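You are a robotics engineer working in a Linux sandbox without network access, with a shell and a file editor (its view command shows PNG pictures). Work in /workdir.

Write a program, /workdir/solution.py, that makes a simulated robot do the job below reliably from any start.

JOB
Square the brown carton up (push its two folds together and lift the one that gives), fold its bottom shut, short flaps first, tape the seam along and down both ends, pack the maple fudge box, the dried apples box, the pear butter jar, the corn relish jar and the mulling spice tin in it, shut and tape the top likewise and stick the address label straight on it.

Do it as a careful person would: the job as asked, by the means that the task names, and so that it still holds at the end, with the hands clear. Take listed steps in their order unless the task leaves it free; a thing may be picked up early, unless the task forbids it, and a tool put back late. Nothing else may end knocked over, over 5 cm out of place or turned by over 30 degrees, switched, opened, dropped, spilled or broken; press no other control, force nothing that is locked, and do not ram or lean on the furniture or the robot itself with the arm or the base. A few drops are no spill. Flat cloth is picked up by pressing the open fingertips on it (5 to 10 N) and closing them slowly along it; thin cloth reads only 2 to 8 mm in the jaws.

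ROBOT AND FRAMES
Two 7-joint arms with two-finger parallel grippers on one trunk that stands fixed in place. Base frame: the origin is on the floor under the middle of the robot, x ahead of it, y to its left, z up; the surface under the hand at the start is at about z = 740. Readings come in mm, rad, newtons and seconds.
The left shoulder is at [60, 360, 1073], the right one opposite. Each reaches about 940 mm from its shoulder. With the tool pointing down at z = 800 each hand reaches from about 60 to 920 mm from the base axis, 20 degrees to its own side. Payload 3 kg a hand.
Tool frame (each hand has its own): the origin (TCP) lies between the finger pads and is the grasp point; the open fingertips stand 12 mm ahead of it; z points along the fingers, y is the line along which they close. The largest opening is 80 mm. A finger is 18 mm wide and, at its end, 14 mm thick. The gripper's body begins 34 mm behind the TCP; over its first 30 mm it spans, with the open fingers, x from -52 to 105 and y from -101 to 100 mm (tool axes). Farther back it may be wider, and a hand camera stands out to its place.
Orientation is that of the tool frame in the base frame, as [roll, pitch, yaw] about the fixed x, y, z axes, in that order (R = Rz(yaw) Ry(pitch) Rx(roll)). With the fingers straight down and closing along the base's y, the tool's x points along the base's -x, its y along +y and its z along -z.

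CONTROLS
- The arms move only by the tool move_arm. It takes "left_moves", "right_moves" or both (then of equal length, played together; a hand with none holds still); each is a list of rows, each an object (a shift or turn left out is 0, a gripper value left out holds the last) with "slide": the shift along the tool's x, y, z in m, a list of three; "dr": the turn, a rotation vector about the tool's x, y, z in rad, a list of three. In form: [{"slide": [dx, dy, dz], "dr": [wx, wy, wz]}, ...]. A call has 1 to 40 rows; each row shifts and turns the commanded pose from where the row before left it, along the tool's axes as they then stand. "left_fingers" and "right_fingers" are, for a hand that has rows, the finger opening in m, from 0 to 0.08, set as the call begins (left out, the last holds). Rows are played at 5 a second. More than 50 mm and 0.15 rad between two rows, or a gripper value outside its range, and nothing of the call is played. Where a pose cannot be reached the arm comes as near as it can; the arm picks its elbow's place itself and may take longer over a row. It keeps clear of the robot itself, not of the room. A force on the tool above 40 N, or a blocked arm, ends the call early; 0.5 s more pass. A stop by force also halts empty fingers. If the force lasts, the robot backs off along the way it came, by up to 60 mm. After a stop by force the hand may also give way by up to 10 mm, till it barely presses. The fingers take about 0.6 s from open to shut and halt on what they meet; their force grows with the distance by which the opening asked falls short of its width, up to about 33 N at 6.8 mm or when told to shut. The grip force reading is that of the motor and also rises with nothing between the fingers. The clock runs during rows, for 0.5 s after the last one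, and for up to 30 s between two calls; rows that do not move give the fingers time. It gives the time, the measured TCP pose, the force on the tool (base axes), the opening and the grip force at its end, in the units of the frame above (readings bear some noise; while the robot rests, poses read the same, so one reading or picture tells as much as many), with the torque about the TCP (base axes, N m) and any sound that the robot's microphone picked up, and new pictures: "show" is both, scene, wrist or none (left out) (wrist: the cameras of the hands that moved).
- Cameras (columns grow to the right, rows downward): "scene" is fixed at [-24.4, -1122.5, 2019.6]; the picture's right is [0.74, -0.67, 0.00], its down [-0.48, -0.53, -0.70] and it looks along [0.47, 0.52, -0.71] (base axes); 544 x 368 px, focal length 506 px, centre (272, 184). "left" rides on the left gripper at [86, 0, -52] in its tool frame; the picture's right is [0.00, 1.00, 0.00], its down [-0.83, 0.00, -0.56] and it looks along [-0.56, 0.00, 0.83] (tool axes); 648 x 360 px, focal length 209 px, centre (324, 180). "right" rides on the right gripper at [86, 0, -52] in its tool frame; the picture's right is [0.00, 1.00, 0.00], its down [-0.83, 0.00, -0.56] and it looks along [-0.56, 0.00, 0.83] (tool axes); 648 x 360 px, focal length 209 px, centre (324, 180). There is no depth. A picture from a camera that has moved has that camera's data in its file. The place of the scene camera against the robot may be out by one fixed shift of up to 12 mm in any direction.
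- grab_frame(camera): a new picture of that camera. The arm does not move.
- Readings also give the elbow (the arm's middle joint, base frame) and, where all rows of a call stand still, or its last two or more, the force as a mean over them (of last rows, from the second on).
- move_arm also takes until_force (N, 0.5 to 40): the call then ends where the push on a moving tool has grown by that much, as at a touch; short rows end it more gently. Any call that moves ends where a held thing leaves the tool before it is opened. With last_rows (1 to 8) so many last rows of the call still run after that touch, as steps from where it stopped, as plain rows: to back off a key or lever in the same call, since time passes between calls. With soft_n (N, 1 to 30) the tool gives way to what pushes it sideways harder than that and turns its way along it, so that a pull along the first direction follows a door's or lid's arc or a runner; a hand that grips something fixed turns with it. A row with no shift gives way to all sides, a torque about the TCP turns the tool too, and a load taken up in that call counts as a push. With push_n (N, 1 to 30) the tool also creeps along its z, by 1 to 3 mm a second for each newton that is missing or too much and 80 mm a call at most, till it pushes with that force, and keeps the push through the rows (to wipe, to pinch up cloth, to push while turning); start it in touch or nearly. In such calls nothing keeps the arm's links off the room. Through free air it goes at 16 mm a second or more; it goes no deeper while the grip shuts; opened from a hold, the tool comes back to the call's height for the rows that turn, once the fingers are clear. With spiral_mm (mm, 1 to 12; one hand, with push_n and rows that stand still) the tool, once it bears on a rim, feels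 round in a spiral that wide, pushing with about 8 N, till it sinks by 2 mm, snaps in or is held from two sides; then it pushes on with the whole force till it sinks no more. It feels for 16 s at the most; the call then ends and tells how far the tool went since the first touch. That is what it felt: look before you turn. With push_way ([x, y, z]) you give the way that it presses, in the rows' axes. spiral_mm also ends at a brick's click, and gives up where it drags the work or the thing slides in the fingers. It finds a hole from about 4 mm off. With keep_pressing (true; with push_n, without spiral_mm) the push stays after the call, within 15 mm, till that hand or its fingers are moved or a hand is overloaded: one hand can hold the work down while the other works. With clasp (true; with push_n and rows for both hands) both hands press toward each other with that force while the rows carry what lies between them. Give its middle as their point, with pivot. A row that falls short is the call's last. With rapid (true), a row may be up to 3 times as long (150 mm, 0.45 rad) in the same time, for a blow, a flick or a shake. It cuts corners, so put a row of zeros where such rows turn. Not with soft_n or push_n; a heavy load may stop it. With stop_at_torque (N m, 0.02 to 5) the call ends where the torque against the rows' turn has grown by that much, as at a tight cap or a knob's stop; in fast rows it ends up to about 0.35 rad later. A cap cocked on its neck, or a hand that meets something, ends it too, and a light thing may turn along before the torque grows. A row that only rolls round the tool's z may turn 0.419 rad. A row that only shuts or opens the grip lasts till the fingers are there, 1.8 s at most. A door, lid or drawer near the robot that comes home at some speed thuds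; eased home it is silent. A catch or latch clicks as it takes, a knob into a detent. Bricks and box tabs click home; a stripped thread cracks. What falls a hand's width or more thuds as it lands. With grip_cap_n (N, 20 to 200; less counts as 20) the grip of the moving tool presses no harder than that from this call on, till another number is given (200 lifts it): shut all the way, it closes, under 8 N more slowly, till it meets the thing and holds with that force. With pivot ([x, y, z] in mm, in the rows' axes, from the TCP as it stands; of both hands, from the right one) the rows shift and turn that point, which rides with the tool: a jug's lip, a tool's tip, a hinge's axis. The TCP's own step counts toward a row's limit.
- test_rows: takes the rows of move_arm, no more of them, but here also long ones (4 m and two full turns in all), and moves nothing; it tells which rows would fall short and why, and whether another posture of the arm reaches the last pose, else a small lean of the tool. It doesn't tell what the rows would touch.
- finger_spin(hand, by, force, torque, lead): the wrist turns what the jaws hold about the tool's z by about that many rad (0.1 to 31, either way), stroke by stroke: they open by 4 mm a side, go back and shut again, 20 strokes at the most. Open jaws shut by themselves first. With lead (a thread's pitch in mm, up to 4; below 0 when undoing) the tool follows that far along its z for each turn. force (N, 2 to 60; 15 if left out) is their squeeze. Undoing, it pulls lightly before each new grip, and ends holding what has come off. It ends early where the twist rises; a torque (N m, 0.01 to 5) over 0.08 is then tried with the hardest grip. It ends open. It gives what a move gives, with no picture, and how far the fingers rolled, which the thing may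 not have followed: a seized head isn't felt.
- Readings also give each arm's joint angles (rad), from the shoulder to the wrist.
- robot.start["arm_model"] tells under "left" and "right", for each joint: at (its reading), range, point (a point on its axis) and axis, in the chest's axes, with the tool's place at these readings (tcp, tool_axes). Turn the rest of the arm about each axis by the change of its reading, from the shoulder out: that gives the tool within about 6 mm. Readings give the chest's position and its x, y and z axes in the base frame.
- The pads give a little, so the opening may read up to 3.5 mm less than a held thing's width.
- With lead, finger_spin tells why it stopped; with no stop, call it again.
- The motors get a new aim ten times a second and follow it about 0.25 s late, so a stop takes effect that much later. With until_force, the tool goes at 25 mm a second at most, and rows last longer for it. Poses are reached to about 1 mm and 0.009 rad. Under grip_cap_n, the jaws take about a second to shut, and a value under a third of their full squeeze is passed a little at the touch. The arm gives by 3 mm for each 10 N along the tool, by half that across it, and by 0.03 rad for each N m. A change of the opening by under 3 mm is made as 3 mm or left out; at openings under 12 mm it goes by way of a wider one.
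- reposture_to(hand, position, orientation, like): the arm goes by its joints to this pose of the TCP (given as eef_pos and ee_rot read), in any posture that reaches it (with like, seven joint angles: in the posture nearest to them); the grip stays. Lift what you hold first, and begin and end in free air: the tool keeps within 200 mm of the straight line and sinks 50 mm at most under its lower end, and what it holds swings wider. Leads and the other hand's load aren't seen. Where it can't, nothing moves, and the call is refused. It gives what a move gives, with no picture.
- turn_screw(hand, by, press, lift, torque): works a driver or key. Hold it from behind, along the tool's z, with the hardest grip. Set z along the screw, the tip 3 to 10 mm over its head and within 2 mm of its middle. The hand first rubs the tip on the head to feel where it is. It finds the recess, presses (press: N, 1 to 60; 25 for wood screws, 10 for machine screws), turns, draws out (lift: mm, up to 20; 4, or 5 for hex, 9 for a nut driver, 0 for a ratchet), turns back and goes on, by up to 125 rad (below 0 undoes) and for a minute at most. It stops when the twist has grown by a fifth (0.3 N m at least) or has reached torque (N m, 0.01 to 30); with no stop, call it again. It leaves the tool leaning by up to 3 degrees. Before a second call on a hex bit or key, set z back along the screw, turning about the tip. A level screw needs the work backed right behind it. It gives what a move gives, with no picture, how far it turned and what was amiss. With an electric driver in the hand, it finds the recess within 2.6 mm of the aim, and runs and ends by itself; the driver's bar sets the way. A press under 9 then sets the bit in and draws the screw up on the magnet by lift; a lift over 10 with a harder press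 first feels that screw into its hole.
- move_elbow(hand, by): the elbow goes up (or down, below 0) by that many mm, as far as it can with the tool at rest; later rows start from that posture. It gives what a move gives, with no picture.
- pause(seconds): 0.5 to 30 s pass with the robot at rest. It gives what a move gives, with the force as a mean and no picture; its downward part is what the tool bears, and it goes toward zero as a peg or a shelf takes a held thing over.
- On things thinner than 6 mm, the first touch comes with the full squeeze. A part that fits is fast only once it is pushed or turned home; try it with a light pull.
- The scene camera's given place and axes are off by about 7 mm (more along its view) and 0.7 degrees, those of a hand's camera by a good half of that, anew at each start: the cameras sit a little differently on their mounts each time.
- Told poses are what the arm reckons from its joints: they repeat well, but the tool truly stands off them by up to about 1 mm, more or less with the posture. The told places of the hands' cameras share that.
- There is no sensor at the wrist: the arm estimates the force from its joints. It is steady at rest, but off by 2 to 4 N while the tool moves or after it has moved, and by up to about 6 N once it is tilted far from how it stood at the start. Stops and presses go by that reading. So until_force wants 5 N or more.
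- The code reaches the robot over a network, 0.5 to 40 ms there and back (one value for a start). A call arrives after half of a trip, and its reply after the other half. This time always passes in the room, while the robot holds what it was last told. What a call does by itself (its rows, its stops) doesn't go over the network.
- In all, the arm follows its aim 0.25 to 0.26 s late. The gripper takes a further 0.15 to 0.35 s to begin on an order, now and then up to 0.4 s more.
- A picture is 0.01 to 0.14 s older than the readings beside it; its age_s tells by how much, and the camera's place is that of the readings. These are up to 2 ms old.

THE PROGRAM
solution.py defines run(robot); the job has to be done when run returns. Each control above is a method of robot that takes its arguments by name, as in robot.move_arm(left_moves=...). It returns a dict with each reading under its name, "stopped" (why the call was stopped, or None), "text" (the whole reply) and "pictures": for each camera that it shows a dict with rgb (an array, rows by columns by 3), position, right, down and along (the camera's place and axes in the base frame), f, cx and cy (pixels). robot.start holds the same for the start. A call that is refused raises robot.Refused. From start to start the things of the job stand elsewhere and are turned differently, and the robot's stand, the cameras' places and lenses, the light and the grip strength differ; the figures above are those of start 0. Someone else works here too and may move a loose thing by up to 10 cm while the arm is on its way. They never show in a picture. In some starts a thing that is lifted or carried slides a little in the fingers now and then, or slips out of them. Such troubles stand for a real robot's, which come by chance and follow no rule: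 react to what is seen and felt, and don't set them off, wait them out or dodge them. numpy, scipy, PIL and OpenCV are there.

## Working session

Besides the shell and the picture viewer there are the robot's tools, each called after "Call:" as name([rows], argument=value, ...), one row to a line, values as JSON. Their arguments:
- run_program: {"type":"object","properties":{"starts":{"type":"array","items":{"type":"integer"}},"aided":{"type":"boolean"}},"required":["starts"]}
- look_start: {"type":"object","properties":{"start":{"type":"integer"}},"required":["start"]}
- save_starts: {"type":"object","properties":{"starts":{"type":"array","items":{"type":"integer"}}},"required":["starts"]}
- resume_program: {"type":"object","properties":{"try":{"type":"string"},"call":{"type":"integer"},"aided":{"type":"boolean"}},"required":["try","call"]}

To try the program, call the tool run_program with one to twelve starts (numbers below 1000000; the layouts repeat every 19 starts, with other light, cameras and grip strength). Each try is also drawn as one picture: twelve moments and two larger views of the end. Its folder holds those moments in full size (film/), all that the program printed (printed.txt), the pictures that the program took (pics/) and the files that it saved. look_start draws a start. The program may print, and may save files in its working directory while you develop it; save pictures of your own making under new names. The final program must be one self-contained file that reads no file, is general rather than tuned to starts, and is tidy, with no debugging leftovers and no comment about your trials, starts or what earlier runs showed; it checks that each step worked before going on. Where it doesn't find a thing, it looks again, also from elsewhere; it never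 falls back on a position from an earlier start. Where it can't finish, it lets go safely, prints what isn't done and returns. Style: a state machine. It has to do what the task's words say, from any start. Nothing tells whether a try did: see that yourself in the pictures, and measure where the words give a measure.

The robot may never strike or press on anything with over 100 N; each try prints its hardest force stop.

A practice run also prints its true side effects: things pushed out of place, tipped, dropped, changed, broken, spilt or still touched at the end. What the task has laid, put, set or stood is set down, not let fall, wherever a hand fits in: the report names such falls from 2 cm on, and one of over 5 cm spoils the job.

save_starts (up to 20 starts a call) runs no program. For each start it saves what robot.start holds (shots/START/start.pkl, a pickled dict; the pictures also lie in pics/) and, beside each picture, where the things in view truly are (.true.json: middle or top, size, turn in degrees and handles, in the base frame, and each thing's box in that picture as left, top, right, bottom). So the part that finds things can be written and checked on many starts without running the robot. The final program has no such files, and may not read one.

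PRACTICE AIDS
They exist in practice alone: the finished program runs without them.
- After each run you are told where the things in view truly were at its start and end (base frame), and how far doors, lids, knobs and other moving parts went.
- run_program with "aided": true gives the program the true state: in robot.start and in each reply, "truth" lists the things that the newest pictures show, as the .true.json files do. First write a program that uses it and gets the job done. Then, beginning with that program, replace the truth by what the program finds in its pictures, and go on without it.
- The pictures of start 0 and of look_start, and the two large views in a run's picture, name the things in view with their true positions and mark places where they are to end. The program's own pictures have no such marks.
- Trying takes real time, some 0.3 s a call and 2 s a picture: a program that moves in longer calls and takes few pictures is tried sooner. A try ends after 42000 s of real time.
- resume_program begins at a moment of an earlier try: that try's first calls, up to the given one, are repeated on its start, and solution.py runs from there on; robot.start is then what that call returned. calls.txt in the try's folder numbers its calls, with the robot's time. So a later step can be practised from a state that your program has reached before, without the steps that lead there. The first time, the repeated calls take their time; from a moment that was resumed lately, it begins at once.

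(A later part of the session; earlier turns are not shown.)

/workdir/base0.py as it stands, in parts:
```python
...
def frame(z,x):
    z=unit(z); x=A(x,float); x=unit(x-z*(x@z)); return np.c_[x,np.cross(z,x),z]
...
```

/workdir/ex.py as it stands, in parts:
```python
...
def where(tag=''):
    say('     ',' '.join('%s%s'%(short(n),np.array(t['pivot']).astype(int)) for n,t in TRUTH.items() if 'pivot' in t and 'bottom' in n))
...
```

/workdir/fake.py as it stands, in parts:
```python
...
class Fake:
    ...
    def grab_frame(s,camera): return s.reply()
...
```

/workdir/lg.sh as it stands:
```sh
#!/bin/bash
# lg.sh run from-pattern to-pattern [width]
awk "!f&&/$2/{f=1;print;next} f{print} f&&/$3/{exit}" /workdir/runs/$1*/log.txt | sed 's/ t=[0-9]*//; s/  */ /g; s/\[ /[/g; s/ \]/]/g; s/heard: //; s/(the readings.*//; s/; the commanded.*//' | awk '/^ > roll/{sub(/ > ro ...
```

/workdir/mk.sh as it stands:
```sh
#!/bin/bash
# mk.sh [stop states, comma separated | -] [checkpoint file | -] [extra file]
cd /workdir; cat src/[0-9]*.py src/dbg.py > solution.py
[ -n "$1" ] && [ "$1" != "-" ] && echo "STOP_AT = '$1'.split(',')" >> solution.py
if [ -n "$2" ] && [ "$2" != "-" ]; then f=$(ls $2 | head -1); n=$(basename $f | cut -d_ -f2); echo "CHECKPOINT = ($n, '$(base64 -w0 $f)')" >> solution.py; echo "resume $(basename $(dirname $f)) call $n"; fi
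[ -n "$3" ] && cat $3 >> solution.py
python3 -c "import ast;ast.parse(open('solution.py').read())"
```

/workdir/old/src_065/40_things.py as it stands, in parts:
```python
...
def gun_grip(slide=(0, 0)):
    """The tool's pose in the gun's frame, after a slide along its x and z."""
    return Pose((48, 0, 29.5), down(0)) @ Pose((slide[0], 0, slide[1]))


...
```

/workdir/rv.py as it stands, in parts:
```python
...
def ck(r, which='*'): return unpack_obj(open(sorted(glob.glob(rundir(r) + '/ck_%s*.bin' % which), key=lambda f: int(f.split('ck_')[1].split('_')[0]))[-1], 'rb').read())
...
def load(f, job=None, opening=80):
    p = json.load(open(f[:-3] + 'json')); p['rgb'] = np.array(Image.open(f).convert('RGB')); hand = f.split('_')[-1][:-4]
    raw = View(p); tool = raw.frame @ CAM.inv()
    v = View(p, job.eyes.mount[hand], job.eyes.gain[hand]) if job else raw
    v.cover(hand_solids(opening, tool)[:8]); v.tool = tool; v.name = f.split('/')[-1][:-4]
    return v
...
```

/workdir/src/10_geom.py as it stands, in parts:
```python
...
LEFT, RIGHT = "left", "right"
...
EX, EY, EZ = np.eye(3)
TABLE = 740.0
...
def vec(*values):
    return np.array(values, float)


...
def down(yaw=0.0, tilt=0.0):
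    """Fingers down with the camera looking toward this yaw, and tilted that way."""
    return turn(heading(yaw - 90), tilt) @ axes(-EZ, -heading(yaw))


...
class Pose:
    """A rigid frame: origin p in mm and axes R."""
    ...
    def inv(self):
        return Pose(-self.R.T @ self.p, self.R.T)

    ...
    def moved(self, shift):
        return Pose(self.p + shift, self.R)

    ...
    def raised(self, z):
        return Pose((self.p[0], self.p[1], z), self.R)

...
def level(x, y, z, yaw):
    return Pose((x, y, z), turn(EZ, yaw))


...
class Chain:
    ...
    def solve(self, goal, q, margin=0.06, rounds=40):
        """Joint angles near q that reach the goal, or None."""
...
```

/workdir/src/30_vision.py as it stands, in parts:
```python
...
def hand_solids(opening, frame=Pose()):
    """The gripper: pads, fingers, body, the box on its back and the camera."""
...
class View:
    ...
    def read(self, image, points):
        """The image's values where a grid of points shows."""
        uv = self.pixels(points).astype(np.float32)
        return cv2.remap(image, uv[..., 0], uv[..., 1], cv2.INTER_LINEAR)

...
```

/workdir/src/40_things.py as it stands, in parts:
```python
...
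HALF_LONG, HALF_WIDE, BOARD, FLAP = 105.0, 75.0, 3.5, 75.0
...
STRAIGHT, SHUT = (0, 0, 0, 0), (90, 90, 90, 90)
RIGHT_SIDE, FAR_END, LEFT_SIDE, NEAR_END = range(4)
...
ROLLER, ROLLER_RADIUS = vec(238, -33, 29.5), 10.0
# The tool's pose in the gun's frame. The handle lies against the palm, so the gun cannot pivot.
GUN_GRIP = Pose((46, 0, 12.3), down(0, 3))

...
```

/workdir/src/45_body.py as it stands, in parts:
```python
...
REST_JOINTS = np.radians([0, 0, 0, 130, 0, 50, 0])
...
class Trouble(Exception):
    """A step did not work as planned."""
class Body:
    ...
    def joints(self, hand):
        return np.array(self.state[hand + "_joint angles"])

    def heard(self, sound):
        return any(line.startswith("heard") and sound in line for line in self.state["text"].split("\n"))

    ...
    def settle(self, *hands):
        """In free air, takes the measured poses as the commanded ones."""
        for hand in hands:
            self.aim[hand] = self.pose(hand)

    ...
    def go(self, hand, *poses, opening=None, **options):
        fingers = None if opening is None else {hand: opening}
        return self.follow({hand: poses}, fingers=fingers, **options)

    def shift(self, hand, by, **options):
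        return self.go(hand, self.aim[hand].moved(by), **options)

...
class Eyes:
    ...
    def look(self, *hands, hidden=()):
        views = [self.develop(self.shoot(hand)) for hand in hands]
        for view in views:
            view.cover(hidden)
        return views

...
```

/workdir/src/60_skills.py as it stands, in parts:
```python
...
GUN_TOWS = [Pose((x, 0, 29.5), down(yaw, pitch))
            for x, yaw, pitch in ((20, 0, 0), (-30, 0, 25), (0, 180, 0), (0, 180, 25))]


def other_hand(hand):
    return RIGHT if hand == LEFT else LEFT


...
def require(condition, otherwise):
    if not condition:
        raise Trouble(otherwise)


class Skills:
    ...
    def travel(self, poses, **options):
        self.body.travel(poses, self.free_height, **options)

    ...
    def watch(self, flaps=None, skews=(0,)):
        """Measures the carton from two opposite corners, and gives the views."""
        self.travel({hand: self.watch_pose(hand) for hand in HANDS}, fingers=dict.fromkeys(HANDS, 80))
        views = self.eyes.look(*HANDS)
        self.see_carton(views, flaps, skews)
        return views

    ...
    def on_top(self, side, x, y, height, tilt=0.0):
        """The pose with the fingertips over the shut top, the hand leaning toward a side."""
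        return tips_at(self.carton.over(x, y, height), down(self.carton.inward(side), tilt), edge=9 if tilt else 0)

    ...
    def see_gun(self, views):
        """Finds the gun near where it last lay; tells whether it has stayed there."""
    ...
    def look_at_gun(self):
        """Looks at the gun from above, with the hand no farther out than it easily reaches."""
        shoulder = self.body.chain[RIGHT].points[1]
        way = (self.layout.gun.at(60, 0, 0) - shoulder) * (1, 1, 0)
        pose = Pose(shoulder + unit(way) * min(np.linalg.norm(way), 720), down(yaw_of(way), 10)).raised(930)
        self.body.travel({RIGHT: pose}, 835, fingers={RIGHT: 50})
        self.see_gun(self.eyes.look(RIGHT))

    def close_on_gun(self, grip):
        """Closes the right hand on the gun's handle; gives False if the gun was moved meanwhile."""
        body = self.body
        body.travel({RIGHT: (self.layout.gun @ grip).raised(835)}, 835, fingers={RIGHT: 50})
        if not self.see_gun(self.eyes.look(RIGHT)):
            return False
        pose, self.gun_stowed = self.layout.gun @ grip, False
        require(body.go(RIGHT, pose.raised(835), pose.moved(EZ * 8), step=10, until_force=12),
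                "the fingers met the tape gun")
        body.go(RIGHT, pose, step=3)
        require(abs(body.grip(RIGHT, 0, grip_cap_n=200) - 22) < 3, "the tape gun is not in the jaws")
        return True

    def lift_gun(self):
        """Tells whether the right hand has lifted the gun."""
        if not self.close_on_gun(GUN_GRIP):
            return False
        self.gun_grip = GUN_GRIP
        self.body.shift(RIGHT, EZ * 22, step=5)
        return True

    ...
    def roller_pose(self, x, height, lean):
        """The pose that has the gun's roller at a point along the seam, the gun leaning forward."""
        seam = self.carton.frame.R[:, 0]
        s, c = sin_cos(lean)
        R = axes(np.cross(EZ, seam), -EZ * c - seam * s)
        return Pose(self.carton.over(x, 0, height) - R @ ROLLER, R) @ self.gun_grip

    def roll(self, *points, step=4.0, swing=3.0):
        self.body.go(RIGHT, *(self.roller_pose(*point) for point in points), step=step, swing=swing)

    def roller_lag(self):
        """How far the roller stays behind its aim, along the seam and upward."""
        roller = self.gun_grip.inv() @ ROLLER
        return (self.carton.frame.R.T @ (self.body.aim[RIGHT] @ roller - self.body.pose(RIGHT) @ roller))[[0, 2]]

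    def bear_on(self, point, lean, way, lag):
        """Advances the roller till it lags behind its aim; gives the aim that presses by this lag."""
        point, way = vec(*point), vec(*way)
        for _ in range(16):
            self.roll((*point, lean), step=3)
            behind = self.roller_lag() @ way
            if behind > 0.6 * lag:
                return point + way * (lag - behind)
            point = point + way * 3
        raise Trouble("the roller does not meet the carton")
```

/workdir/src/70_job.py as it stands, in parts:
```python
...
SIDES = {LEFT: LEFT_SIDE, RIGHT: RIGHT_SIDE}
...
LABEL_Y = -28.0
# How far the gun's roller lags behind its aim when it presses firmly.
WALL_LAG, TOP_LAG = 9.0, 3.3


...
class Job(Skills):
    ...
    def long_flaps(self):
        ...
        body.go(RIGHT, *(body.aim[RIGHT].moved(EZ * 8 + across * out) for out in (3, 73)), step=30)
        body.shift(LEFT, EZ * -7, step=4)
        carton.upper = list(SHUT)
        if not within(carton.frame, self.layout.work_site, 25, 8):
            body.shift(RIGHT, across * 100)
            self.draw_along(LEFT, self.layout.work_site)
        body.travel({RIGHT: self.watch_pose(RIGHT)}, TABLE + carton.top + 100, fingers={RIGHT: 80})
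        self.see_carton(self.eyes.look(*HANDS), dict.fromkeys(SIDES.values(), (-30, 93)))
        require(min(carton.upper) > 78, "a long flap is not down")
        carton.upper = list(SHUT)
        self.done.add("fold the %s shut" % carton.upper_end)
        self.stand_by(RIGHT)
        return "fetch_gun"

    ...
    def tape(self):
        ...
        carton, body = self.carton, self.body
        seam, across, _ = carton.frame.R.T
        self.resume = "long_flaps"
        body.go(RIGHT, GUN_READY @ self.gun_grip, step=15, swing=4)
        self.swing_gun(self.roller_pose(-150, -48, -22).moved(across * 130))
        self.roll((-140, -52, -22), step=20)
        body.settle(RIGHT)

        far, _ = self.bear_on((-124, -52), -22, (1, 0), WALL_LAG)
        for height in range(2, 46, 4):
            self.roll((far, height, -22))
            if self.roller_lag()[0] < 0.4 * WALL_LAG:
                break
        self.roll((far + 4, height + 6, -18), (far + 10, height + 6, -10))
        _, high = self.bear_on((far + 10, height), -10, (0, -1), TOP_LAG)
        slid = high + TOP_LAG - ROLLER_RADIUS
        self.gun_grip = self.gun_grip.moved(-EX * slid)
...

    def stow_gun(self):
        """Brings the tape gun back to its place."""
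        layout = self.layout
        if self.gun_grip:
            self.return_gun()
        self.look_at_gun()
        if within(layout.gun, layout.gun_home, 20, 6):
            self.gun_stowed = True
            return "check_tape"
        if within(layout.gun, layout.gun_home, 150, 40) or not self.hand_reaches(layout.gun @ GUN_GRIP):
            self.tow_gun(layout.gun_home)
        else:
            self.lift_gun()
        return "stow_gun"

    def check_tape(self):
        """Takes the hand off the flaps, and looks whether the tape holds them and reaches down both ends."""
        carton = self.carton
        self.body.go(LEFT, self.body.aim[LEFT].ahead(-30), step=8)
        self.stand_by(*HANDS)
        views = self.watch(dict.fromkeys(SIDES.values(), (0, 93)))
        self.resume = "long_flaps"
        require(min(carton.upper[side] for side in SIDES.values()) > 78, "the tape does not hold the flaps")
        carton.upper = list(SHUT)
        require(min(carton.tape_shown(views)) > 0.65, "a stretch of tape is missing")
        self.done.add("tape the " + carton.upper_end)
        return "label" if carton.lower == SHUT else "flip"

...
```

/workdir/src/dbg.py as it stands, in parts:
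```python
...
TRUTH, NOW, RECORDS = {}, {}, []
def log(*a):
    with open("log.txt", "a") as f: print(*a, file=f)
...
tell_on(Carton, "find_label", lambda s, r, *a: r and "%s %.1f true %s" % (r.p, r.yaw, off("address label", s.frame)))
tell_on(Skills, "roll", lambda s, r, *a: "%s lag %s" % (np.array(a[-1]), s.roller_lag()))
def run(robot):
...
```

```bash
cd /workdir; cat rv.py | head -50; cat offline.py | head -80; python3 - <<'E'
import json
for t in json.load(open('shots/0/pics/000_scene.true.json')) if __import__('os').path.exists('shots/0/pics/000_scene.true.json') else []:
    print({k:t[k] for k in t if k in('name','centre','size','yaw')})
E
ls shots/0 shots/0/pics
```

```text
# helpers to replay pictures of a run offline
import glob, json, sys
from PIL import Image
for f in sorted(glob.glob('/workdir/src/[0-9]*.py')) + ['/workdir/src/dbg.py']: exec(compile(open(f).read(), f, 'exec'))
exec(open('/workdir/vis.py').read().split("def draw(")[1].join(["def draw(", ""]))
CAM = Pose((86, 0, -52), axes((-0.56, 0, 0.83), (0, 1, 0)))
def rundir(r): return sorted(glob.glob('/workdir/runs/%s*' % r))[0]
def ck(r, which='*'): return unpack_obj(open(sorted(glob.glob(rundir(r) + '/ck_%s*.bin' % which), key=lambda f: int(f.split('ck_')[1].split('_')[0]))[-1], 'rb').read())
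def pics(r, cam='*'): return sorted(glob.glob(rundir(r) + '/pics/*_%s.png' % cam), key=lambda f: (int(f.split('/')[-1].split('_')[0]), f))
def load(f, job=None, opening=80):
    p = json.load(open(f[:-3] + 'json')); p['rgb'] = np.array(Image.open(f).convert('RGB')); hand = f.split('_')[-1][:-4]
    raw = View(p); tool = raw.frame @ CAM.inv()
    v = View(p, job.eyes.mount[hand], job.eyes.gain[hand]) if job else raw
    v.cover(hand_solids(opening, tool)[:8]); v.tool = tool; v.name = f.split('/')[-1][:-4]
    return v
def rec_views(d, r):
    """views of a record, rebuilt from the run's pictures"""
    out = []
    for n, hand, frame, gain, free in r['views']:
        best = min(pics(d, hand), key=lambda f: np.linalg.norm(np.array(json.load(open(f[:-3] + 'json'))['position']) - frame.p) + 1e-3 * abs(int(f.split('/')[-1].split('_')[0]) - 1.2 * n) + 30 * np.linalg.norm(np.array(json.load(open(f[:-3] + 'json'))['along']) - frame.R[:, 2]))
        p = json.load(open(best[:-3] + 'json')); p['rgb'] = np.array(Image.open(best).convert('RGB'))
        v = View(p, Pose(), gain); v.frame = frame; v.free = np.unpackbits(free)[:v.free.size].reshape(v.free.shape); v.name = best; out.append(v)
    return out
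def records(d): return unpack_obj(open(rundir(d) + '/seen.bin', 'rb').read())
"""runs the job on a stand-in robot with perfect perception; tells reach and clearances"""
import glob,pickle,sys,time
from dev import truth0
for f in sorted(glob.glob('/workdir/src/[0-9]*.py')): exec(compile(open(f).read(),f,'exec'))
np.set_printoptions(precision=0,suppress=True,linewidth=200)
S0=pickle.load(open('/workdir/shots/0/start.pkl','rb'))
CH={h:Chain(S0['arm_model'][h],Pose(S0['chest position'])) for h in HANDS}
Q0={h:np.array(S0[h+'_joint angles']) for h in HANDS}
src=open('/workdir/fake.py').read(); exec(src[src.index('def _parts'):src.index('def log_call')].replace("print(s.n,s.tag,","(fails or bad or s.loud) and print(' ',s.n,s.tag,").replace("print(s.n,'repose',None if q is None else np.degrees(q).round()); ",""))
Fake.loud=False
class Never(Exception): pass
Fake.Refused=Never
EDGE={0:(540,350),1:(540,350),8:(540,300),9:(540,300),11:(540,300),10:(540,350),13:(590,450),17:(590,450),12:(540,450),15:(540,450),18:(540,450)}
def require(c,m): pass
Eyes.look=lambda s,*h,**k:[]
Eyes.shoot=lambda s,h:None
Body.heard=lambda s,x:True
for n in ('see_good','see_label','see_carton','see_gun','holds'): setattr(Skills,n,lambda *a,**k:True)
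Skills.see_lying=lambda s,v,a,r=0:(setattr(s,'opened',75 if a[0]>40 else 23 if len(a)>1 else a[0]),True)[1]
Skills.roller_lag=lambda s:vec(0,-3.3)
Carton.tape_shown=lambda s,v:[1]
Carton.find_label=lambda s,v:Pose()
Skills.bear_on=lambda s,p,lean,way,lag:(lambda q:(s.roll((*q,lean)),q)[1])(vec(-109.5,p[1]) if way[0]>0 else vec(112,p[1]) if way[0]<0 else vec(p[0],6.7))
def draw_out(s,good,hand,pose,shift,_d=Skills.draw_out): _d(s,good,hand,pose,shift); good.frame=good.frame.moved(shift/2)
Skills.draw_out=draw_out
_grip=Body.grip
Body.grip=lambda s,h,o,**k:_grip(s,h,47 if k.get('grip_cap_n')==20 else o,**k)
def simulate(i,limit=3,loud=(),GUN=None):
    T=truth0(i); fr=lambda n:level(*T[n]['centre'][:2],740,T[n]['yaw'])
    r=Fake(); r.limit=limit; job=Job(r); goods=the_goods()
    for g in goods: g.frame=fr(g.name)
    r.tag='survey'
    for st in STATIONS[:3]: job.visit(st)
    L=job.layout=Layout(job.body,EDGE.get(i,(540,400)),fr('address label')@level(0,0,0,90)@Pose((-57,0,0)),GUN or level(*[(720,-690,740,10),(770,-740,740,0),(660,-620,740,25)][i%3]),fr('brown carton'),goods)
    print('LAYOUT',i,L.work_site.p[:2]); job.state='clear'
    while job.state:
        r.tag=job.state; r.loud=job.state in loud
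        r.obst={'table':(Pose(),(L.front,-1000,700),(1200,L.left,740)),'feeder':(L.label,(0,-59,0),(141,59,75))}
        if job.state in('drag','square','stand'): del r.obst['table']
        if job.state in('label',): del r.obst['feeder']
        if job.state not in('clear','pack'):
            for g in goods:
                if not g.packed: r.obst[g.name[:3]]=(g.frame,(-g.shape.length/2,-g.shape.width/2,0),(g.shape.length/2,g.shape.width/2,g.shape.height))
        r.obst['card']=(Pose((950,-320,740),turn(EY,20)),(0,-220,0),(10,220,300))
        r.held={}
        if job.state in('tape','stow_gun') and job.gun_grip:
            r.held[RIGHT]=job.gun_grip.inv()@np.vstack([p.wire for p in gun_solids()[1:3]])
            c=job.carton; r.obst['carton']=(c.frame,(-108,-78,0),(108,78,c.top))
        job.step()
        if job.troubles: break
    print('   t',round(r.t),'calls',r.n)
{}
{}
shots/0:
pics
start.pkl

shots/0/pics:
000_left.json
000_left.png
000_left.true.json
000_right.json
000_right.png
000_right.true.json
000_scene.json
000_scene.png
000_scene.true.json
```

```bash
cd /workdir; cat > /tmp/ik.py <<'E'
exec(open('/workdir/rv.py').read())
job=ck('067_start46','157_tape'); b=job.body
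job.gun_grip=Pose((58,0,12.3),down(0,3))
for site in ((636,-70),(636,-130),(666,-90),(620,-70)):
  for lower in (STRAIGHT,SHUT):
    job.carton.frame=level(*site,740,163); job.carton.lower=lower
    q=REST_JOINTS; out=[]
    for x,h,lean in ((-120,-52,-22),(-120,-52,-30),(0,7,0),(118,-10,55),(118,-10,70),(118,-10,80),(118,-56,70),(118,-56,80),(118,-56,88)):
        p=job.roller_pose(x,h,lean); q2=b.chain[RIGHT].solve(p,q)
        if q2 is not None: q=q2
        low=min(s.corners[:,2].min() for s in hand_solids(22,p))
        out.append('%d:%s j4=%s j6=%s low%d'%(lean,p.p.astype(int),None if q2 is None else int(np.degrees(q2[3])),None if q2 is None else int(np.degrees(q2[5])),low))
    print(site,lower[0],' | '.join(out[1:2]+out[4:]))
print(np.degrees(b.chain[RIGHT].low),np.degrees(b.chain[RIGHT].high), np.degrees(b.joints(RIGHT)))
print({k:v for k,v in b.state.items() if 'grasp' in k})
for r in ('067_start42','067_start48','066_start40','062_start50'):
    try: print(r,{k:v for k,v in ck(r,'*_tape').body.state.items() if 'grasp' in k})
    except Exception as e: print(r,e)
E
python3 /tmp/ik.py
```

```text
(636, -70) 0 -30:[ 869 -123 1015] j4=63 j6=66 low940 | 70:[ 377   27 1010] j4=158 j6=66 low905 | 80:[364  31 981] j4=159 j6=69 low876 | 70:[377  27 964] j4=157 j6=70 low859 | 80:[364  31 935] j4=157 j6=73 low830 | 88:[357  33 911] j4=156 j6=76 low808
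(636, -70) 90 -30:[ 869 -123  942] j4=59 j6=66 low866 | 70:[377  27 937] j4=155 j6=72 low831 | 80:[364  31 908] j4=155 j6=76 low803 | 70:[377  27 891] j4=153 j6=75 low785 | 80:[364  31 862] j4=152 j6=79 low757 | 88:[357  33 837] j4=150 j6=82 low735
(636, -130) 0 -30:[ 869 -183 1015] j4=64 j6=71 low940 | 70:[ 377  -32 1010] j4=165 j6=71 low905 | 80:[364 -28 981] j4=166 j6=75 low876 | 70:[377 -32 964] j4=163 j6=75 low859 | 80:[364 -28 935] j4=163 j6=78 low830 | 88:[357 -26 911] j4=162 j6=80 low808
(636, -130) 90 -30:[ 869 -183  942] j4=60 j6=71 low866 | 70:[377 -32 937] j4=162 j6=77 low831 | 80:[364 -28 908] j4=161 j6=80 low803 | 70:[377 -32 891] j4=159 j6=79 low785 | 80:[364 -28 862] j4=157 j6=82 low757 | 88:[357 -26 837] j4=156 j6=84 low735
(666, -90) 0 -30:[ 899 -143 1015] j4=47 j6=67 low940 | 70:[ 407    7 1010] j4=156 j6=67 low905 | 80:[394  11 981] j4=157 j6=70 low876 | 70:[407   7 964] j4=155 j6=70 low859 | 80:[394  11 935] j4=155 j6=73 low830 | 88:[387  13 911] j4=154 j6=75 low808
(666, -90) 90 -30:[ 899 -143  942] j4=40 j6=68 low866 | 70:[407   7 937] j4=153 j6=72 low831 | 80:[394  11 908] j4=153 j6=75 low803 | 70:[407   7 891] j4=151 j6=74 low785 | 80:[394  11 862] j4=150 j6=77 low757 | 88:[387  13 837] j4=148 j6=79 low735
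(620, -70) 0 -30:[ 853 -123 1015] j4=69 j6=66 low940 | 70:[ 361   27 1010] j4=160 j6=66 low905 | 80:[348  31 981] j4=161 j6=70 low876 | 70:[361  27 964] j4=159 j6=71 low859 | 80:[348  31 935] j4=159 j6=74 low830 | 88:[341  33 911] j4=158 j6=77 low808
(620, -70) 90 -30:[ 853 -123  942] j4=66 j6=66 low866 | 70:[361  27 937] j4=158 j6=73 low831 | 80:[348  31 908] j4=157 j6=77 low803 | 70:[361  27 891] j4=155 j6=76 low785 | 80:[348  31 862] j4=154 j6=80 low757 | 88:[341  33 837] j4=152 j6=83 low735
[-164.  -99. -164.    6. -164.  -33. -209.] [164.  99. 164. 174. 164. 179. 119.] [-28.   67.6  -2.7  55.3   5.7  55.1 -43.8]
{'left_grasp_force': 0.0, 'right_grasp_force': 26.1}
067_start42 {'left_grasp_force': 0.0, 'right_grasp_force': 0.1}
067_start48 list index out of range
066_start40 list index out of range
062_start50 {'left_grasp_force': 0.1, 'right_grasp_force': 0.1}
```

```bash
cd /workdir; cat > /tmp/h1.py <<'E'
def HOOK(job):
    body=job.body
    job.look_at_gun()
    grip=GUN_GRIP
    body.travel({RIGHT: (job.layout.gun @ grip).raised(835)}, 835, fingers={RIGHT: 50})
    job.see_gun(job.eyes.look(RIGHT))
    pose=job.layout.gun@grip
    body.go(RIGHT, pose.moved(EZ*2.5), step=10, opening=30)
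    def tell():
        body.robot.grab_frame(camera=RIGHT)
        t=NOW.get('red tape gun')
        if t:
            g=level(*t['handles'][0][:2],TABLE,t['yaw'])
            log('  tool in gun', g.inv()@body.pose(RIGHT).p, 'gun', job.layout.gun.inv()@g.p, t['yaw'], t['tilt'], body.state['right_torque'])
    tell()
    for d in (6,10,14,18,22):
        body.go(RIGHT, pose.moved(EZ*2.5+job.layout.gun.R[:,0]*d), step=3); tell()
    body.shift(RIGHT,-EZ*2.5); body.grip(RIGHT,0,grip_cap_n=200); tell()
    body.shift(RIGHT,EZ*22,step=5); tell()
    job.state=None
E
./mk.sh - 'runs/067_start46/ck_149_fetch_gun.bin' /tmp/h1.py
```

```text
resume 067_start46 call 149
```

Call:
resume_program(try="067_start46", call=149, aided=true)

```text
start 46: the program ran to its end; ended at 355 s after 21 calls; force stops 0; side effects: parcel back bottom is still touched; parcel front bottom is still touched; parcel gun is still touched; picture: runs/068_start46/film.png
truly, at the start (base frame, mm): brown carton middle [672.0, -370.0, 742.0], turned -81.0 degrees; maple fudge box middle [706.0, -142.0, 758.0], turned -126.0 degrees; brown carton inside top [623.0, -378.0, 818.0], turned -81.0 degrees; dried apples box middle [745.0, -26.0, 762.0], turned -31.0 degrees; pear butter jar middle [604.0, -150.0, 763.0], turned -89.0 degrees; corn relish jar middle [607.0, -72.0, 763.0], turned 130.0 degrees; mulling spice tin middle [659.0, 67.0, 760.0], turned 158.0 degrees; address label middle [861.0, -50.0, 815.0], turned -81.0 degrees; brown carton left bottom flap middle [579.0, -355.0, 748.0], turned to 0.0 degrees (shut 90.0, open 0.0); brown carton front bottom flap middle [579.0, -385.0, 742.0], turned to 0.0 degrees (shut 90.0, open 0.0); brown carton back bottom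 flap middle [603.0, -533.0, 751.0], turned to 0.0 degrees (shut 90.0, open 0.0); brown carton left wall middle [667.0, -340.0, 748.0], turned to 2.0 degrees (shut 90.0, open 0.0); brown carton back wall middle [696.0, -518.0, 751.0], turned to 178.0 degrees (shut 90.0, open 0.0); brown carton left top flap middle [756.0, -326.0, 748.0], turned to 0.0 degrees (shut 90.0, open 0.0); brown carton front top flap middle [765.0, -355.0, 742.0], turned to 0.0 degrees (shut 90.0, open 0.0); brown carton back top flap middle [788.0, -503.0, 751.0], turned to 0.0 degrees (shut 90.0, open 0.0)
truly, at the end (base frame, mm): brown carton middle [620.0, -176.0, 871.0], turned -18.0 degrees; maple fudge box middle [584.0, 160.0, 758.0], turned -107.0 degrees; brown carton inside top [644.0, -102.0, 921.0], turned -18.0 degrees; dried apples box middle [622.0, 250.0, 762.0], turned -107.0 degrees; pear butter jar middle [704.0, 153.0, 763.0], turned -155.0 degrees; corn relish jar middle [777.0, 216.0, 763.0], turned 63.0 degrees; mulling spice tin middle [696.0, 224.0, 760.0], turned 91.0 degrees; address label middle [861.0, -50.0, 815.0], turned -81.0 degrees; brown carton left bottom flap middle [581.0, -84.0, 923.0], turned to 89.7 degrees (shut 90.0, open 0.0); brown carton front bottom flap middle [632.0, -139.0, 928.0], turned to 88.8 degrees (shut 90.0, open 0.0); red tape gun middle [811.0, -712.0, 790.0], turned 12.0 degrees; brown carton left wall middle [545.0, -71.0, 871.0], turned to 87.4 degrees (shut 90.0, open 0.0); brown carton back bottom flap middle [662.0, -68.0, 927.0], turned to 90.0 degrees (shut 90.0, open 0.0); brown carton back wall middle [673.0, -31.0, 871.0], turned to 92.6 degrees (shut 90.0, open 0.0); brown carton right bottom flap middle [713.0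, -123.0, 923.0], turned to 89.7 degrees (shut 90.0, open 0.0); brown carton left top flap middle [545.0, -71.0, 782.0], turned to 0.0 degrees (shut 90.0, open 0.0)
truly, parts that move: brown carton left bottom flap turns from 90 (shut) to 0 (open) degrees: 0 at the start, 0 to 111 on the way, 89.7 at the end; brown carton front bottom flap turns from 90 (shut) to 0 (open) degrees: 0 at the start, -3.4 to 88.8 on the way, 88.8 at the end; brown carton back bottom flap turns from 90 (shut) to 0 (open) degrees: 0 at the start, -0.9 to 90 on the way, 90 at the end; brown carton left wall turns from 90 (shut) to 0 (open) degrees: 2 at the start, 2 to 89.7 on the way, 87.4 at the end; brown carton back wall turns from 90 (shut) to 0 (open) degrees: 178 at the start, 90.3 to 178 on the way, 92.6 at the end; brown carton left top flap turns from 90 (shut) to 0 (open) degrees: 0 at the start, 0 to 0 on the way, 0 at the end; brown carton front top flap turns from 90 (shut) to 0 (open) degrees: 0 at the start, -0.5 to 0.4 on the way, 0 at the end; brown carton back top flap turns from 90 (shut) to 0 (open) degrees: 0 at the start, 0 to 1.9 on the way, 1.3 at the end
ended #170 t=355
```

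```bash
cd /workdir; cat runs/068_start46/log.txt | cut -c1-170
```

```text
  #150 t=340 R[ 697 -697  929] e[ 1.1  0.4 -1.1] F[ 0.4 -0.4 -1.8] w50.0 
 >#151 see_gun [ 702.9 -751.3] 11.6 true [ 1.9 -1.1 29. ] yaw+0 tilt0 sc0.80 0.9s
  #152 t=343 R[ 748 -742  836] e[0.2 0.  0.6] F[ 1.6 -0.1 -0.8] w50.0 
 >#153 see_gun [ 701.7 -753. ] 11.9 true [ 3.4  0.3 29. ] yaw+0 tilt0 sc0.79 0.8s
  #154 t=346 R[ 747 -743  754] e[ 0.1  0.9 -0.4] F[0.  0.2 0.1] w30.0 
  tool in gun [42.8  0.5 14.4] gun [3.4 0.3 0. ] 12.0 0 [0.05, 0.01, -0.26]
  #156 t=347 R[ 753 -742  754] e[ 0.   0.5 -0.7] F[-1.  -0.1 -1.2] w30.0 
  tool in gun [45.7  0.7 14.1] gun [ 6.4 -0.4  0. ] 12.0 0 [-0.02, -0.02, -0.16]
  #158 t=348 R[ 756 -741  754] e[-0.6  0.8 -0.9] F[-0.5 -0.5 -1.3] w30.0 
  tool in gun [45.1  1.  13.9] gun [10.5 -0.2  0. ] 12.0 0 [0.04, -0.01, 0.0]
  #160 t=349 R[ 760 -740  754] e[-0.5  0.8 -0.5] F[ 0.  -0.6 -0.8] w30.0 
  tool in gun [45.3  1.8 14.3] gun [14.4 -1.   0. ] 12.0 0 [0.05, -0.03, 0.02]
  #162 t=350 R[ 764 -739  754] e[-0.1  0.5 -0.4] F[-0.7 -0.1 -1.8] w30.0 
  tool in gun [45.5  1.3 14.4] gun [18.5 -0.9  0. ] 12.0 0 [0.21, -0.03, -0.01]
  #164 t=351 R[ 768 -738  755] e[-0.   1.2  0. ] F[-0.2 -1.4 -1. ] w30.0 
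  tool in gun [45.6  1.8 14.8] gun [22.6 -0.7  0. ] 12.0 0 [0.26, 0.07, -0.06]
  #166 t=352 R[ 768 -739  753] e[-0.4  0.2  0.5] F[-1.  -0.6  0.9] w30.0 
  #167 t=353 R[ 768 -738  753] e[-0.1  0.7  0.5] F[-3.4  2.9  3.9] w22.0 
  tool in gun [44.9 -0.7 12.8] gun [23.   1.2  0. ] 12.0 0 [-0.13, 0.33, -0.11]
  #169 t=355 R[ 767 -738  774] e[-1.   0.6 -0.3] F[-1.1 -0.8 -6.1] w22.0 
  tool in gun [45.2  0.2 34. ] gun [21.9  0.5  0. ] 12.0 0 [0.04, 0.14, -0.14]
```

```bash
cd /workdir; python3 - <<'E'
import re
def sub(f,a,b):
    s=open(f).read(); assert s.count(a)==1,(f,a,s.count(a)); open(f,'w').write(s.replace(a,b))
sub('src/40_things.py','''# The tool's pose in the gun's frame. The handle lies against the palm, so the gun cannot pivot.
GUN_GRIP = Pose((46, 0, 12.3), down(0, 3))''','''# The tool's pose in the gun's frame. The handle and the roll bear on the palm, which steadies the gun.
GUN_GRIP = Pose((45.3, 0, 12.3), down(0, 3))''')
sub('src/60_skills.py','''    def close_on_gun(self, grip):
        """Closes the right hand on the gun's handle; gives False if the gun was moved meanwhile."""''','''    def close_on_gun(self, grip, run_up=0.0):
        """Closes the right hand on the gun's handle; gives False if the gun was moved meanwhile."""''')
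sub('src/60_skills.py','''        require(body.go(RIGHT, pose.raised(835), pose.moved(EZ * 8), step=10, until_force=12),
                "the fingers met the tape gun")
        body.go(RIGHT, pose, step=3)
''','''        first, last = (pose.moved(self.layout.gun.R[:, 0] * run_up * share) for share in (-1, 0.7))
        require(body.go(RIGHT, first.raised(835), first.moved(EZ * 8), step=10, until_force=12),
                "the fingers met the tape gun")
        body.go(RIGHT, first.moved(EZ * 2), last.moved(EZ * 2), last, step=3, opening=32)
''')
sub('src/60_skills.py','if not self.close_on_gun(GUN_GRIP):','if not self.close_on_gun(GUN_GRIP, run_up=8):')
s=open('src/60_skills.py').read()
s=s[:s.index('    def bear_on(')]+'''    def bear_on(self, point, lean, way, lag):
        """Advances the roller till it lags behind its aim, or the tape takes; gives that aim and the lag."""
        point, way = vec(*point), vec(*way)
        for _ in range(16):
            self.roll((*point, lean), step=3)
            behind = self.roller_lag() @ way
            if behind > lag or self.body.heard("rip"):
                return point, behind
            point = point + way * 3
        raise Trouble("the roller does not meet the carton")

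    def roll_pressing(self, points, way, aim):
        """Rolls through points (place, lean), pressing one way; gives the aim across the way at the end."""
        way = vec(*way)
        for place, lean in points:
            self.roll((*np.where(way, aim, place), lean))
            aim += way.sum() * 0.6 * (ROLLER_LAG - self.roller_lag() @ way)
        return aim
'''
s=s.replace('''def other_hand(hand):''','''# How far the roller lags behind its aim, in the line of the gun, when it presses firmly.
ROLLER_LAG = 3.3


def other_hand(hand):''').replace('''(0, 180, 25))]


# How far''','''(0, 180, 25))]
# How far''')
open('src/60_skills.py','w').write(s)
s=open('src/70_job.py').read()
s=s.replace('''# How far the gun's roller lags behind its aim when it presses firmly.
WALL_LAG, TOP_LAG = 9.0, 3.3
''','')
a=s.index('        far, _ = self.bear_on((-124'); b=s.index('    def stow_gun')
s=s[:a]+'''        (far, _), _ = self.bear_on((-126, -52), -22, (1, 0), 7)
        self.roll((far + 4, -52, -22), (far + 4, -8, -22))
        pressed = self.roller_lag()[0]
        for height in range(2, 46, 3):
            self.roll((far + 4, height, -22))
            if self.roller_lag()[0] < 0.5 * pressed:
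                break
        self.roll((far + 7, height + 3, -18), (far + 12, height + 3, -10))
        (_, high), lag = self.bear_on((far + 12, height), -10, (0, -1), 2)
        high = self.roll_pressing([(far + 25, -10), (far + 60, -10)], (0, -1), high + lag - ROLLER_LAG)
        slid = high + ROLLER_LAG - ROLLER_RADIUS
        self.gun_grip = self.gun_grip.moved(-EX * slid)
        far, high = far - 5 + 0.37 * slid, high - slid
        self.roll((far + 115, high, -10), step=5)

        body.shift(LEFT, EZ * 35 + seam * 20, step=8)
        body.settle(LEFT)
        body.shift(LEFT, seam * 20 - across * 140, opening=20)
        body.go(LEFT, *(self.on_top(LEFT_SIDE, 30, *key, 55) for key in ((-110, 40), (-62, 12))), step=30)
        body.go(LEFT, self.on_top(LEFT_SIDE, 30, -62, -7, 55), step=4)

        near = far + 2 * (HALF_LONG + BOARD + ROLLER_RADIUS)
        high = self.roll_pressing([(near - 80, 0), (near - 55, 8), (near - 35, 14), (near - 18, 20)], (0, -1), high)
        self.roll((near - 6, high, 30), (near + 5, 2, 45), (near + 7, -6, 65), (near + 7, -9, 86))
        body.settle(RIGHT)
        (near, _), lag = self.bear_on((near + 3, -9), 86, (-1, 0), 2)
        near = self.roll_pressing([(-18, 86), (-30, 86), (-43, 86), (-56, 86)], (-1, 0), near + lag - ROLLER_LAG)
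        self.roll((near - 2, -56, 55))
        for lean in (44, 39, 35, 31, 27):
            self.roll((near - 2 + (44 - lean) * 0.3, -56, lean), swing=2)
            if body.heard("snap"):
                return "stow_gun"
        raise Trouble("the tape has not been cut")

'''+s[b:]
s=s.replace('''        views = self.watch(dict.fromkeys(SIDES.values(), (0, 93)))
        self.resume = "long_flaps"
        require(min(carton.upper[side] for side in SIDES.values()) > 78, "the tape does not hold the flaps")
        carton.upper = list(SHUT)
''','''        views = self.watch()
        self.resume = "long_flaps"
''').replace('require(min(carton.upper) > 78, "a long','require(min(carton.upper) > 60, "a long')
open('src/70_job.py','w').write(s)
sub('src/dbg.py','''"%s lag %s" % (np.array(a[-1]), s.roller_lag()))''','''"%s lag %s M%.2f" % (np.array(a[-1]), s.roller_lag(), np.array(s.body.state["right_torque"]) @ s.carton.frame.R[:, 1]))''')
E
./mk.sh flip,recover 'runs/067_start46/ck_149_fetch_gun.bin'
```

```text
resume 067_start46 call 149
```

Call:
resume_program(try="067_start46", call=149, aided=true)

```text
start 46: the program ran to its end; ended at 379 s after 27 calls; force stops 0; side effects: parcel back bottom is still touched; parcel front bottom is still touched; parcel gun is still touched; picture: runs/069_start46/film.png
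truly, at the start (base frame, mm): brown carton middle [672.0, -370.0, 742.0], turned -81.0 degrees; maple fudge box middle [706.0, -142.0, 758.0], turned -126.0 degrees; brown carton inside top [623.0, -378.0, 818.0], turned -81.0 degrees; dried apples box middle [745.0, -26.0, 762.0], turned -31.0 degrees; pear butter jar middle [604.0, -150.0, 763.0], turned -89.0 degrees; corn relish jar middle [607.0, -72.0, 763.0], turned 130.0 degrees; mulling spice tin middle [659.0, 67.0, 760.0], turned 158.0 degrees; address label middle [861.0, -50.0, 815.0], turned -81.0 degrees; brown carton left bottom flap middle [579.0, -355.0, 748.0], turned to 0.0 degrees (shut 90.0, open 0.0); brown carton front bottom flap middle [579.0, -385.0, 742.0], turned to 0.0 degrees (shut 90.0, open 0.0); brown carton back bottom flap middle [603.0, -533.0, 751.0], turned to 0.0 degrees (shut 90.0, open 0.0); brown carton left wall middle [667.0, -340.0, 748.0], turned to 2.0 degrees (shut 90.0, open 0.0); brown carton back wall middle [696.0, -518.0, 751.0], turned to 178.0 degrees (shut 90.0, open 0.0); brown carton left top flap middle [756.0, -326.0, 748.0], turned to 0.0 degrees (shut 90.0, open 0.0); brown carton front top flap middle [765.0, -355.0, 742.0], turned to 0.0 degrees (shut 90.0, open 0.0); brown carton back top flap middle [788.0, -503.0, 751.0], turned to 0.0 degrees (shut 90.0, open 0.0)
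truly, at the end (base frame, mm): brown carton middle [620.0, -176.0, 871.0], turned -18.0 degrees; maple fudge box middle [584.0, 160.0, 758.0], turned -107.0 degrees; brown carton inside top [643.0, -103.0, 921.0], turned -18.0 degrees; dried apples box middle [622.0, 250.0, 762.0], turned -107.0 degrees; pear butter jar middle [704.0, 153.0, 763.0], turned -155.0 degrees; corn relish jar middle [777.0, 216.0, 763.0], turned 63.0 degrees; mulling spice tin middle [696.0, 224.0, 760.0], turned 91.0 degrees; address label middle [861.0, -50.0, 815.0], turned -81.0 degrees; brown carton left bottom flap middle [581.0, -84.0, 923.0], turned to 89.7 degrees (shut 90.0, open 0.0); brown carton front bottom flap middle [632.0, -139.0, 928.0], turned to 88.9 degrees (shut 90.0, open 0.0); red tape gun middle [840.0, -137.0, 988.0], turned 158.0 degrees; brown carton left wall middle [545.0, -71.0, 871.0], turned to 87.4 degrees (shut 90.0, open 0.0); brown carton back bottom flap middle [661.0, -68.0, 927.0], turned to 90.0 degrees (shut 90.0, open 0.0); brown carton back wall middle [673.0, -31.0, 871.0], turned to 92.6 degrees (shut 90.0, open 0.0); brown carton right bottom flap middle [713.0, -123.0, 923.0], turned to 89.7 degrees (shut 90.0, open 0.0); brown carton left top flap middle [545.0, -71.0, 782.0], turned to 0.0 degrees (shut 90.0, open 0.0)
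truly, parts that move: brown carton left bottom flap turns from 90 (shut) to 0 (open) degrees: 0 at the start, 0 to 89.7 on the way, 89.7 at the end; brown carton front bottom flap turns from 90 (shut) to 0 (open) degrees: 0 at the start, 0 to 88.9 on the way, 88.9 at the end; brown carton back bottom flap turns from 90 (shut) to 0 (open) degrees: 0 at the start, 0 to 90 on the way, 90 at the end; brown carton left wall turns from 90 (shut) to 0 (open) degrees: 2 at the start, 2 to 87.4 on the way, 87.4 at the end; brown carton back wall turns from 90 (shut) to 0 (open) degrees: 178 at the start, 92.6 to 178 on the way, 92.6 at the end; brown carton left top flap turns from 90 (shut) to 0 (open) degrees: 0 at the start, 0 to 0 on the way, 0 at the end; brown carton front top flap turns from 90 (shut) to 0 (open) degrees: 0 at the start, 0 to 0.1 on the way, 0.1 at the end; brown carton back top flap turns from 90 (shut) to 0 (open) degrees: 0 at the start, 0 to 0 on the way, 0 at the end
tape: the roller does not meet the carton
ended #176 t=379
```

```bash
cd /workdir; ./lg.sh 069_start46 '#15[3]' '== flip' 170
```

```text
 >#153 see_gun [702.1 -753.] 11.8 true [3. 0.3 29.] yaw+0 tilt0 sc0.80 0.8s
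 #154 R[739 -745 761] e[0.2 0.2 0.7] F[-0.3 0.2 -0.7] w50.0 
 #155 R[752 -742 753] e[-0.2 0.2 0.7] F[0. -0.8 -0.2] w32.0 
 #156 R[752 -742 753] e[-0.5 0.5 1.1] F[1.3 0.1 -0.1] w22.0 
 #157 R[751 -743 775] e[-0.7 -0.1 0.6] F[0.5 1. -5.1] w22.0 
 (31 s)
== tape #157
 #158 R[645 -567 788] e[0.2 0.5 0.7] F[0.4 0. -5.9] w22.0 
 #159 R[853 -290 1046] e[0.5 0.3 0.] F[3. 0.1 -5.7] w22.0 
 #160 R[885 -163 1043] e[1.4 0.2 1.] F[4.1 -1. -4.7] w22.0 > [-140 -52 -22] lag [2.2 -0.5] M0.30
 #161 R[869 -159 1042] e[-0.7 -0.3 -0.1] F[1.5 -0.1 -4.8] w22.0 > [-126. -52. -22.] lag [-1.5 -0.5] M0.01
 #162 R[867 -158 1042] e[-0.3 -0.4 -0.3] F[2.3 0.1 -4.8] w22.0 > [-123. -52. -22.] lag [-0.4 0.1] M0.05
 #163 R[864 -158 1043] e[0.2 -0.9 0.7] F[3.9 -0.7 -4.8] w22.0 > [-120. -52. -22.] lag [1.2 -0.3] M0.26
 #164 R[862 -157 1042] e[0.7 -0.8 0.1] F[6.3 -2.9 -5.4] w22.0 > [-117. -52. -22.] lag [3.8 1.6] M0.64
 #165 R[860 -157 1042] e[1.2 -1.6 -0.2] F[7.1 -3.8 -5.6] w22.1 > [-114. -52. -22.] lag [5. 2.3] M0.75
 #166 R[856 -155 1042] e[0.7 -1.3 -0.3] F[6.7 -3. -6.5] w22.6 > [-111. -52. -22.] lag [4.1 2.1] M0.73
 #167 R[854 -155 1043] e[1.4 -1.5 0.6] F[6.4 -3.2 -6.] w22.7 > [-108. -52. -22.] lag [5.2 1.5] M0.78
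 #168 R[851 -154 1043] e[1.3 -1.6 0.5] F[6.7 -2.8 -6.2] w23.0 > [-105. -52. -22.] lag [5.4 1.8] M0.69
 #169 R[848 -153 1042] e[0.8 -1.6 -0.4] F[6.2 -2.9 -6.3] w23.4 > [-102. -52. -22.] lag [5. 2.7] M0.75
 #170 R[846 -152 1043] e[1.5 -1.2 1.] F[6.4 -2.9 -5.8] w23.8 > [-99. -52. -22.] lag [5.5 1.3] M0.79
 #171 R[843 -151 1043] e[1.7 -1.4 0.5] F[6.7 -3.3 -5.7] w24.0 > [-96. -52. -22.] lag [6.1 2.] M0.93
 #172 R[840 -150 1043] e[1.6 -1.4 0.3] F[6.5 -2.9 -6.6] w24.2 > [-93. -52. -22.] lag [6. 2.2] M0.92
 #173 R[837 -149 1042] e[1.6 -1.4 0.1] F[7. -2.5 -5.3] w24.7 > [-90. -52. -22.] lag [6. 2.4] M0.96
 #174 R[834 -148 1043] e[1.5 -0.9 0.7] F[6.7 -2.3 -6.2] w25.1 > [-87. -52. -22.] lag [5.7 1.8] M0.94
 #175 R[832 -147 1043] e[1.4 -1. 0.5] F[6.5 -2.6 -5.2] w25.4 > [-84. -52. -22.] lag [5.9 2.1] M0.91
 #176 R[828 -146 1043] e[1.3 -1.1 0.8] F[6.9 -2.7 -5.8] w25.8 > [-81. -52. -22.] lag [6. 1.8] M0.96
 (64 s)
```

```bash
cd /workdir; for d in runs/0[3-6]*; do n=$(cat $d/log.txt $d/printed.txt 2>/dev/null | grep -c -w 'rip'); [ $n -gt 0 ] && echo $d $n $(head -c 150 $d/calls.txt | head -2 | tr '\n' ' '); done; cat runs/069_start46/calls.txt | head -5; tail -3 runs/069_start46/calls.txt | cut -c1-200
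```

```text
runs/040_start9 10 1 2.8 s move_arm 2 5.1 s move_arm
runs/041_start9 12 1 2.8 s move_arm 2 5.1 s move_arm
runs/044_start9 6 1 2.8 s move_arm 2 5.1 s move_arm
runs/045_start9 14 1 2.8 s move_arm 2 5.1 s move_arm
runs/046_start9 4 1 2.8 s move_arm 2 5.1 s move_arm
runs/054_start9 16 1 2.8 s move_arm 2 5.1 s move_arm
runs/061_start9 4 1 1.3 s move_arm 2 1.4 s grab_frame
runs/062_start42 9 1 1.5 s move_arm 2 1.6 s grab_frame
runs/062_start44 4 1 1.8 s move_arm 2 1.8 s grab_frame
runs/062_start46 5 1 2.3 s move_arm 2 2.3 s grab_frame
runs/065_start42 6 1 1.5 s move_arm 2 1.6 s grab_frame
runs/067_start42 11 1 1.5 s move_arm 2 1.5 s grab_frame
runs/067_start46 17 1 2.3 s move_arm 2 2.3 s grab_frame
1 2.3 s move_arm
2 2.3 s grab_frame
3 2.3 s grab_frame
4 5.6 s move_arm
5 5.7 s grab_frame
174 377.2 s move_arm
175 377.9 s move_arm
176 378.6 s move_arm
```

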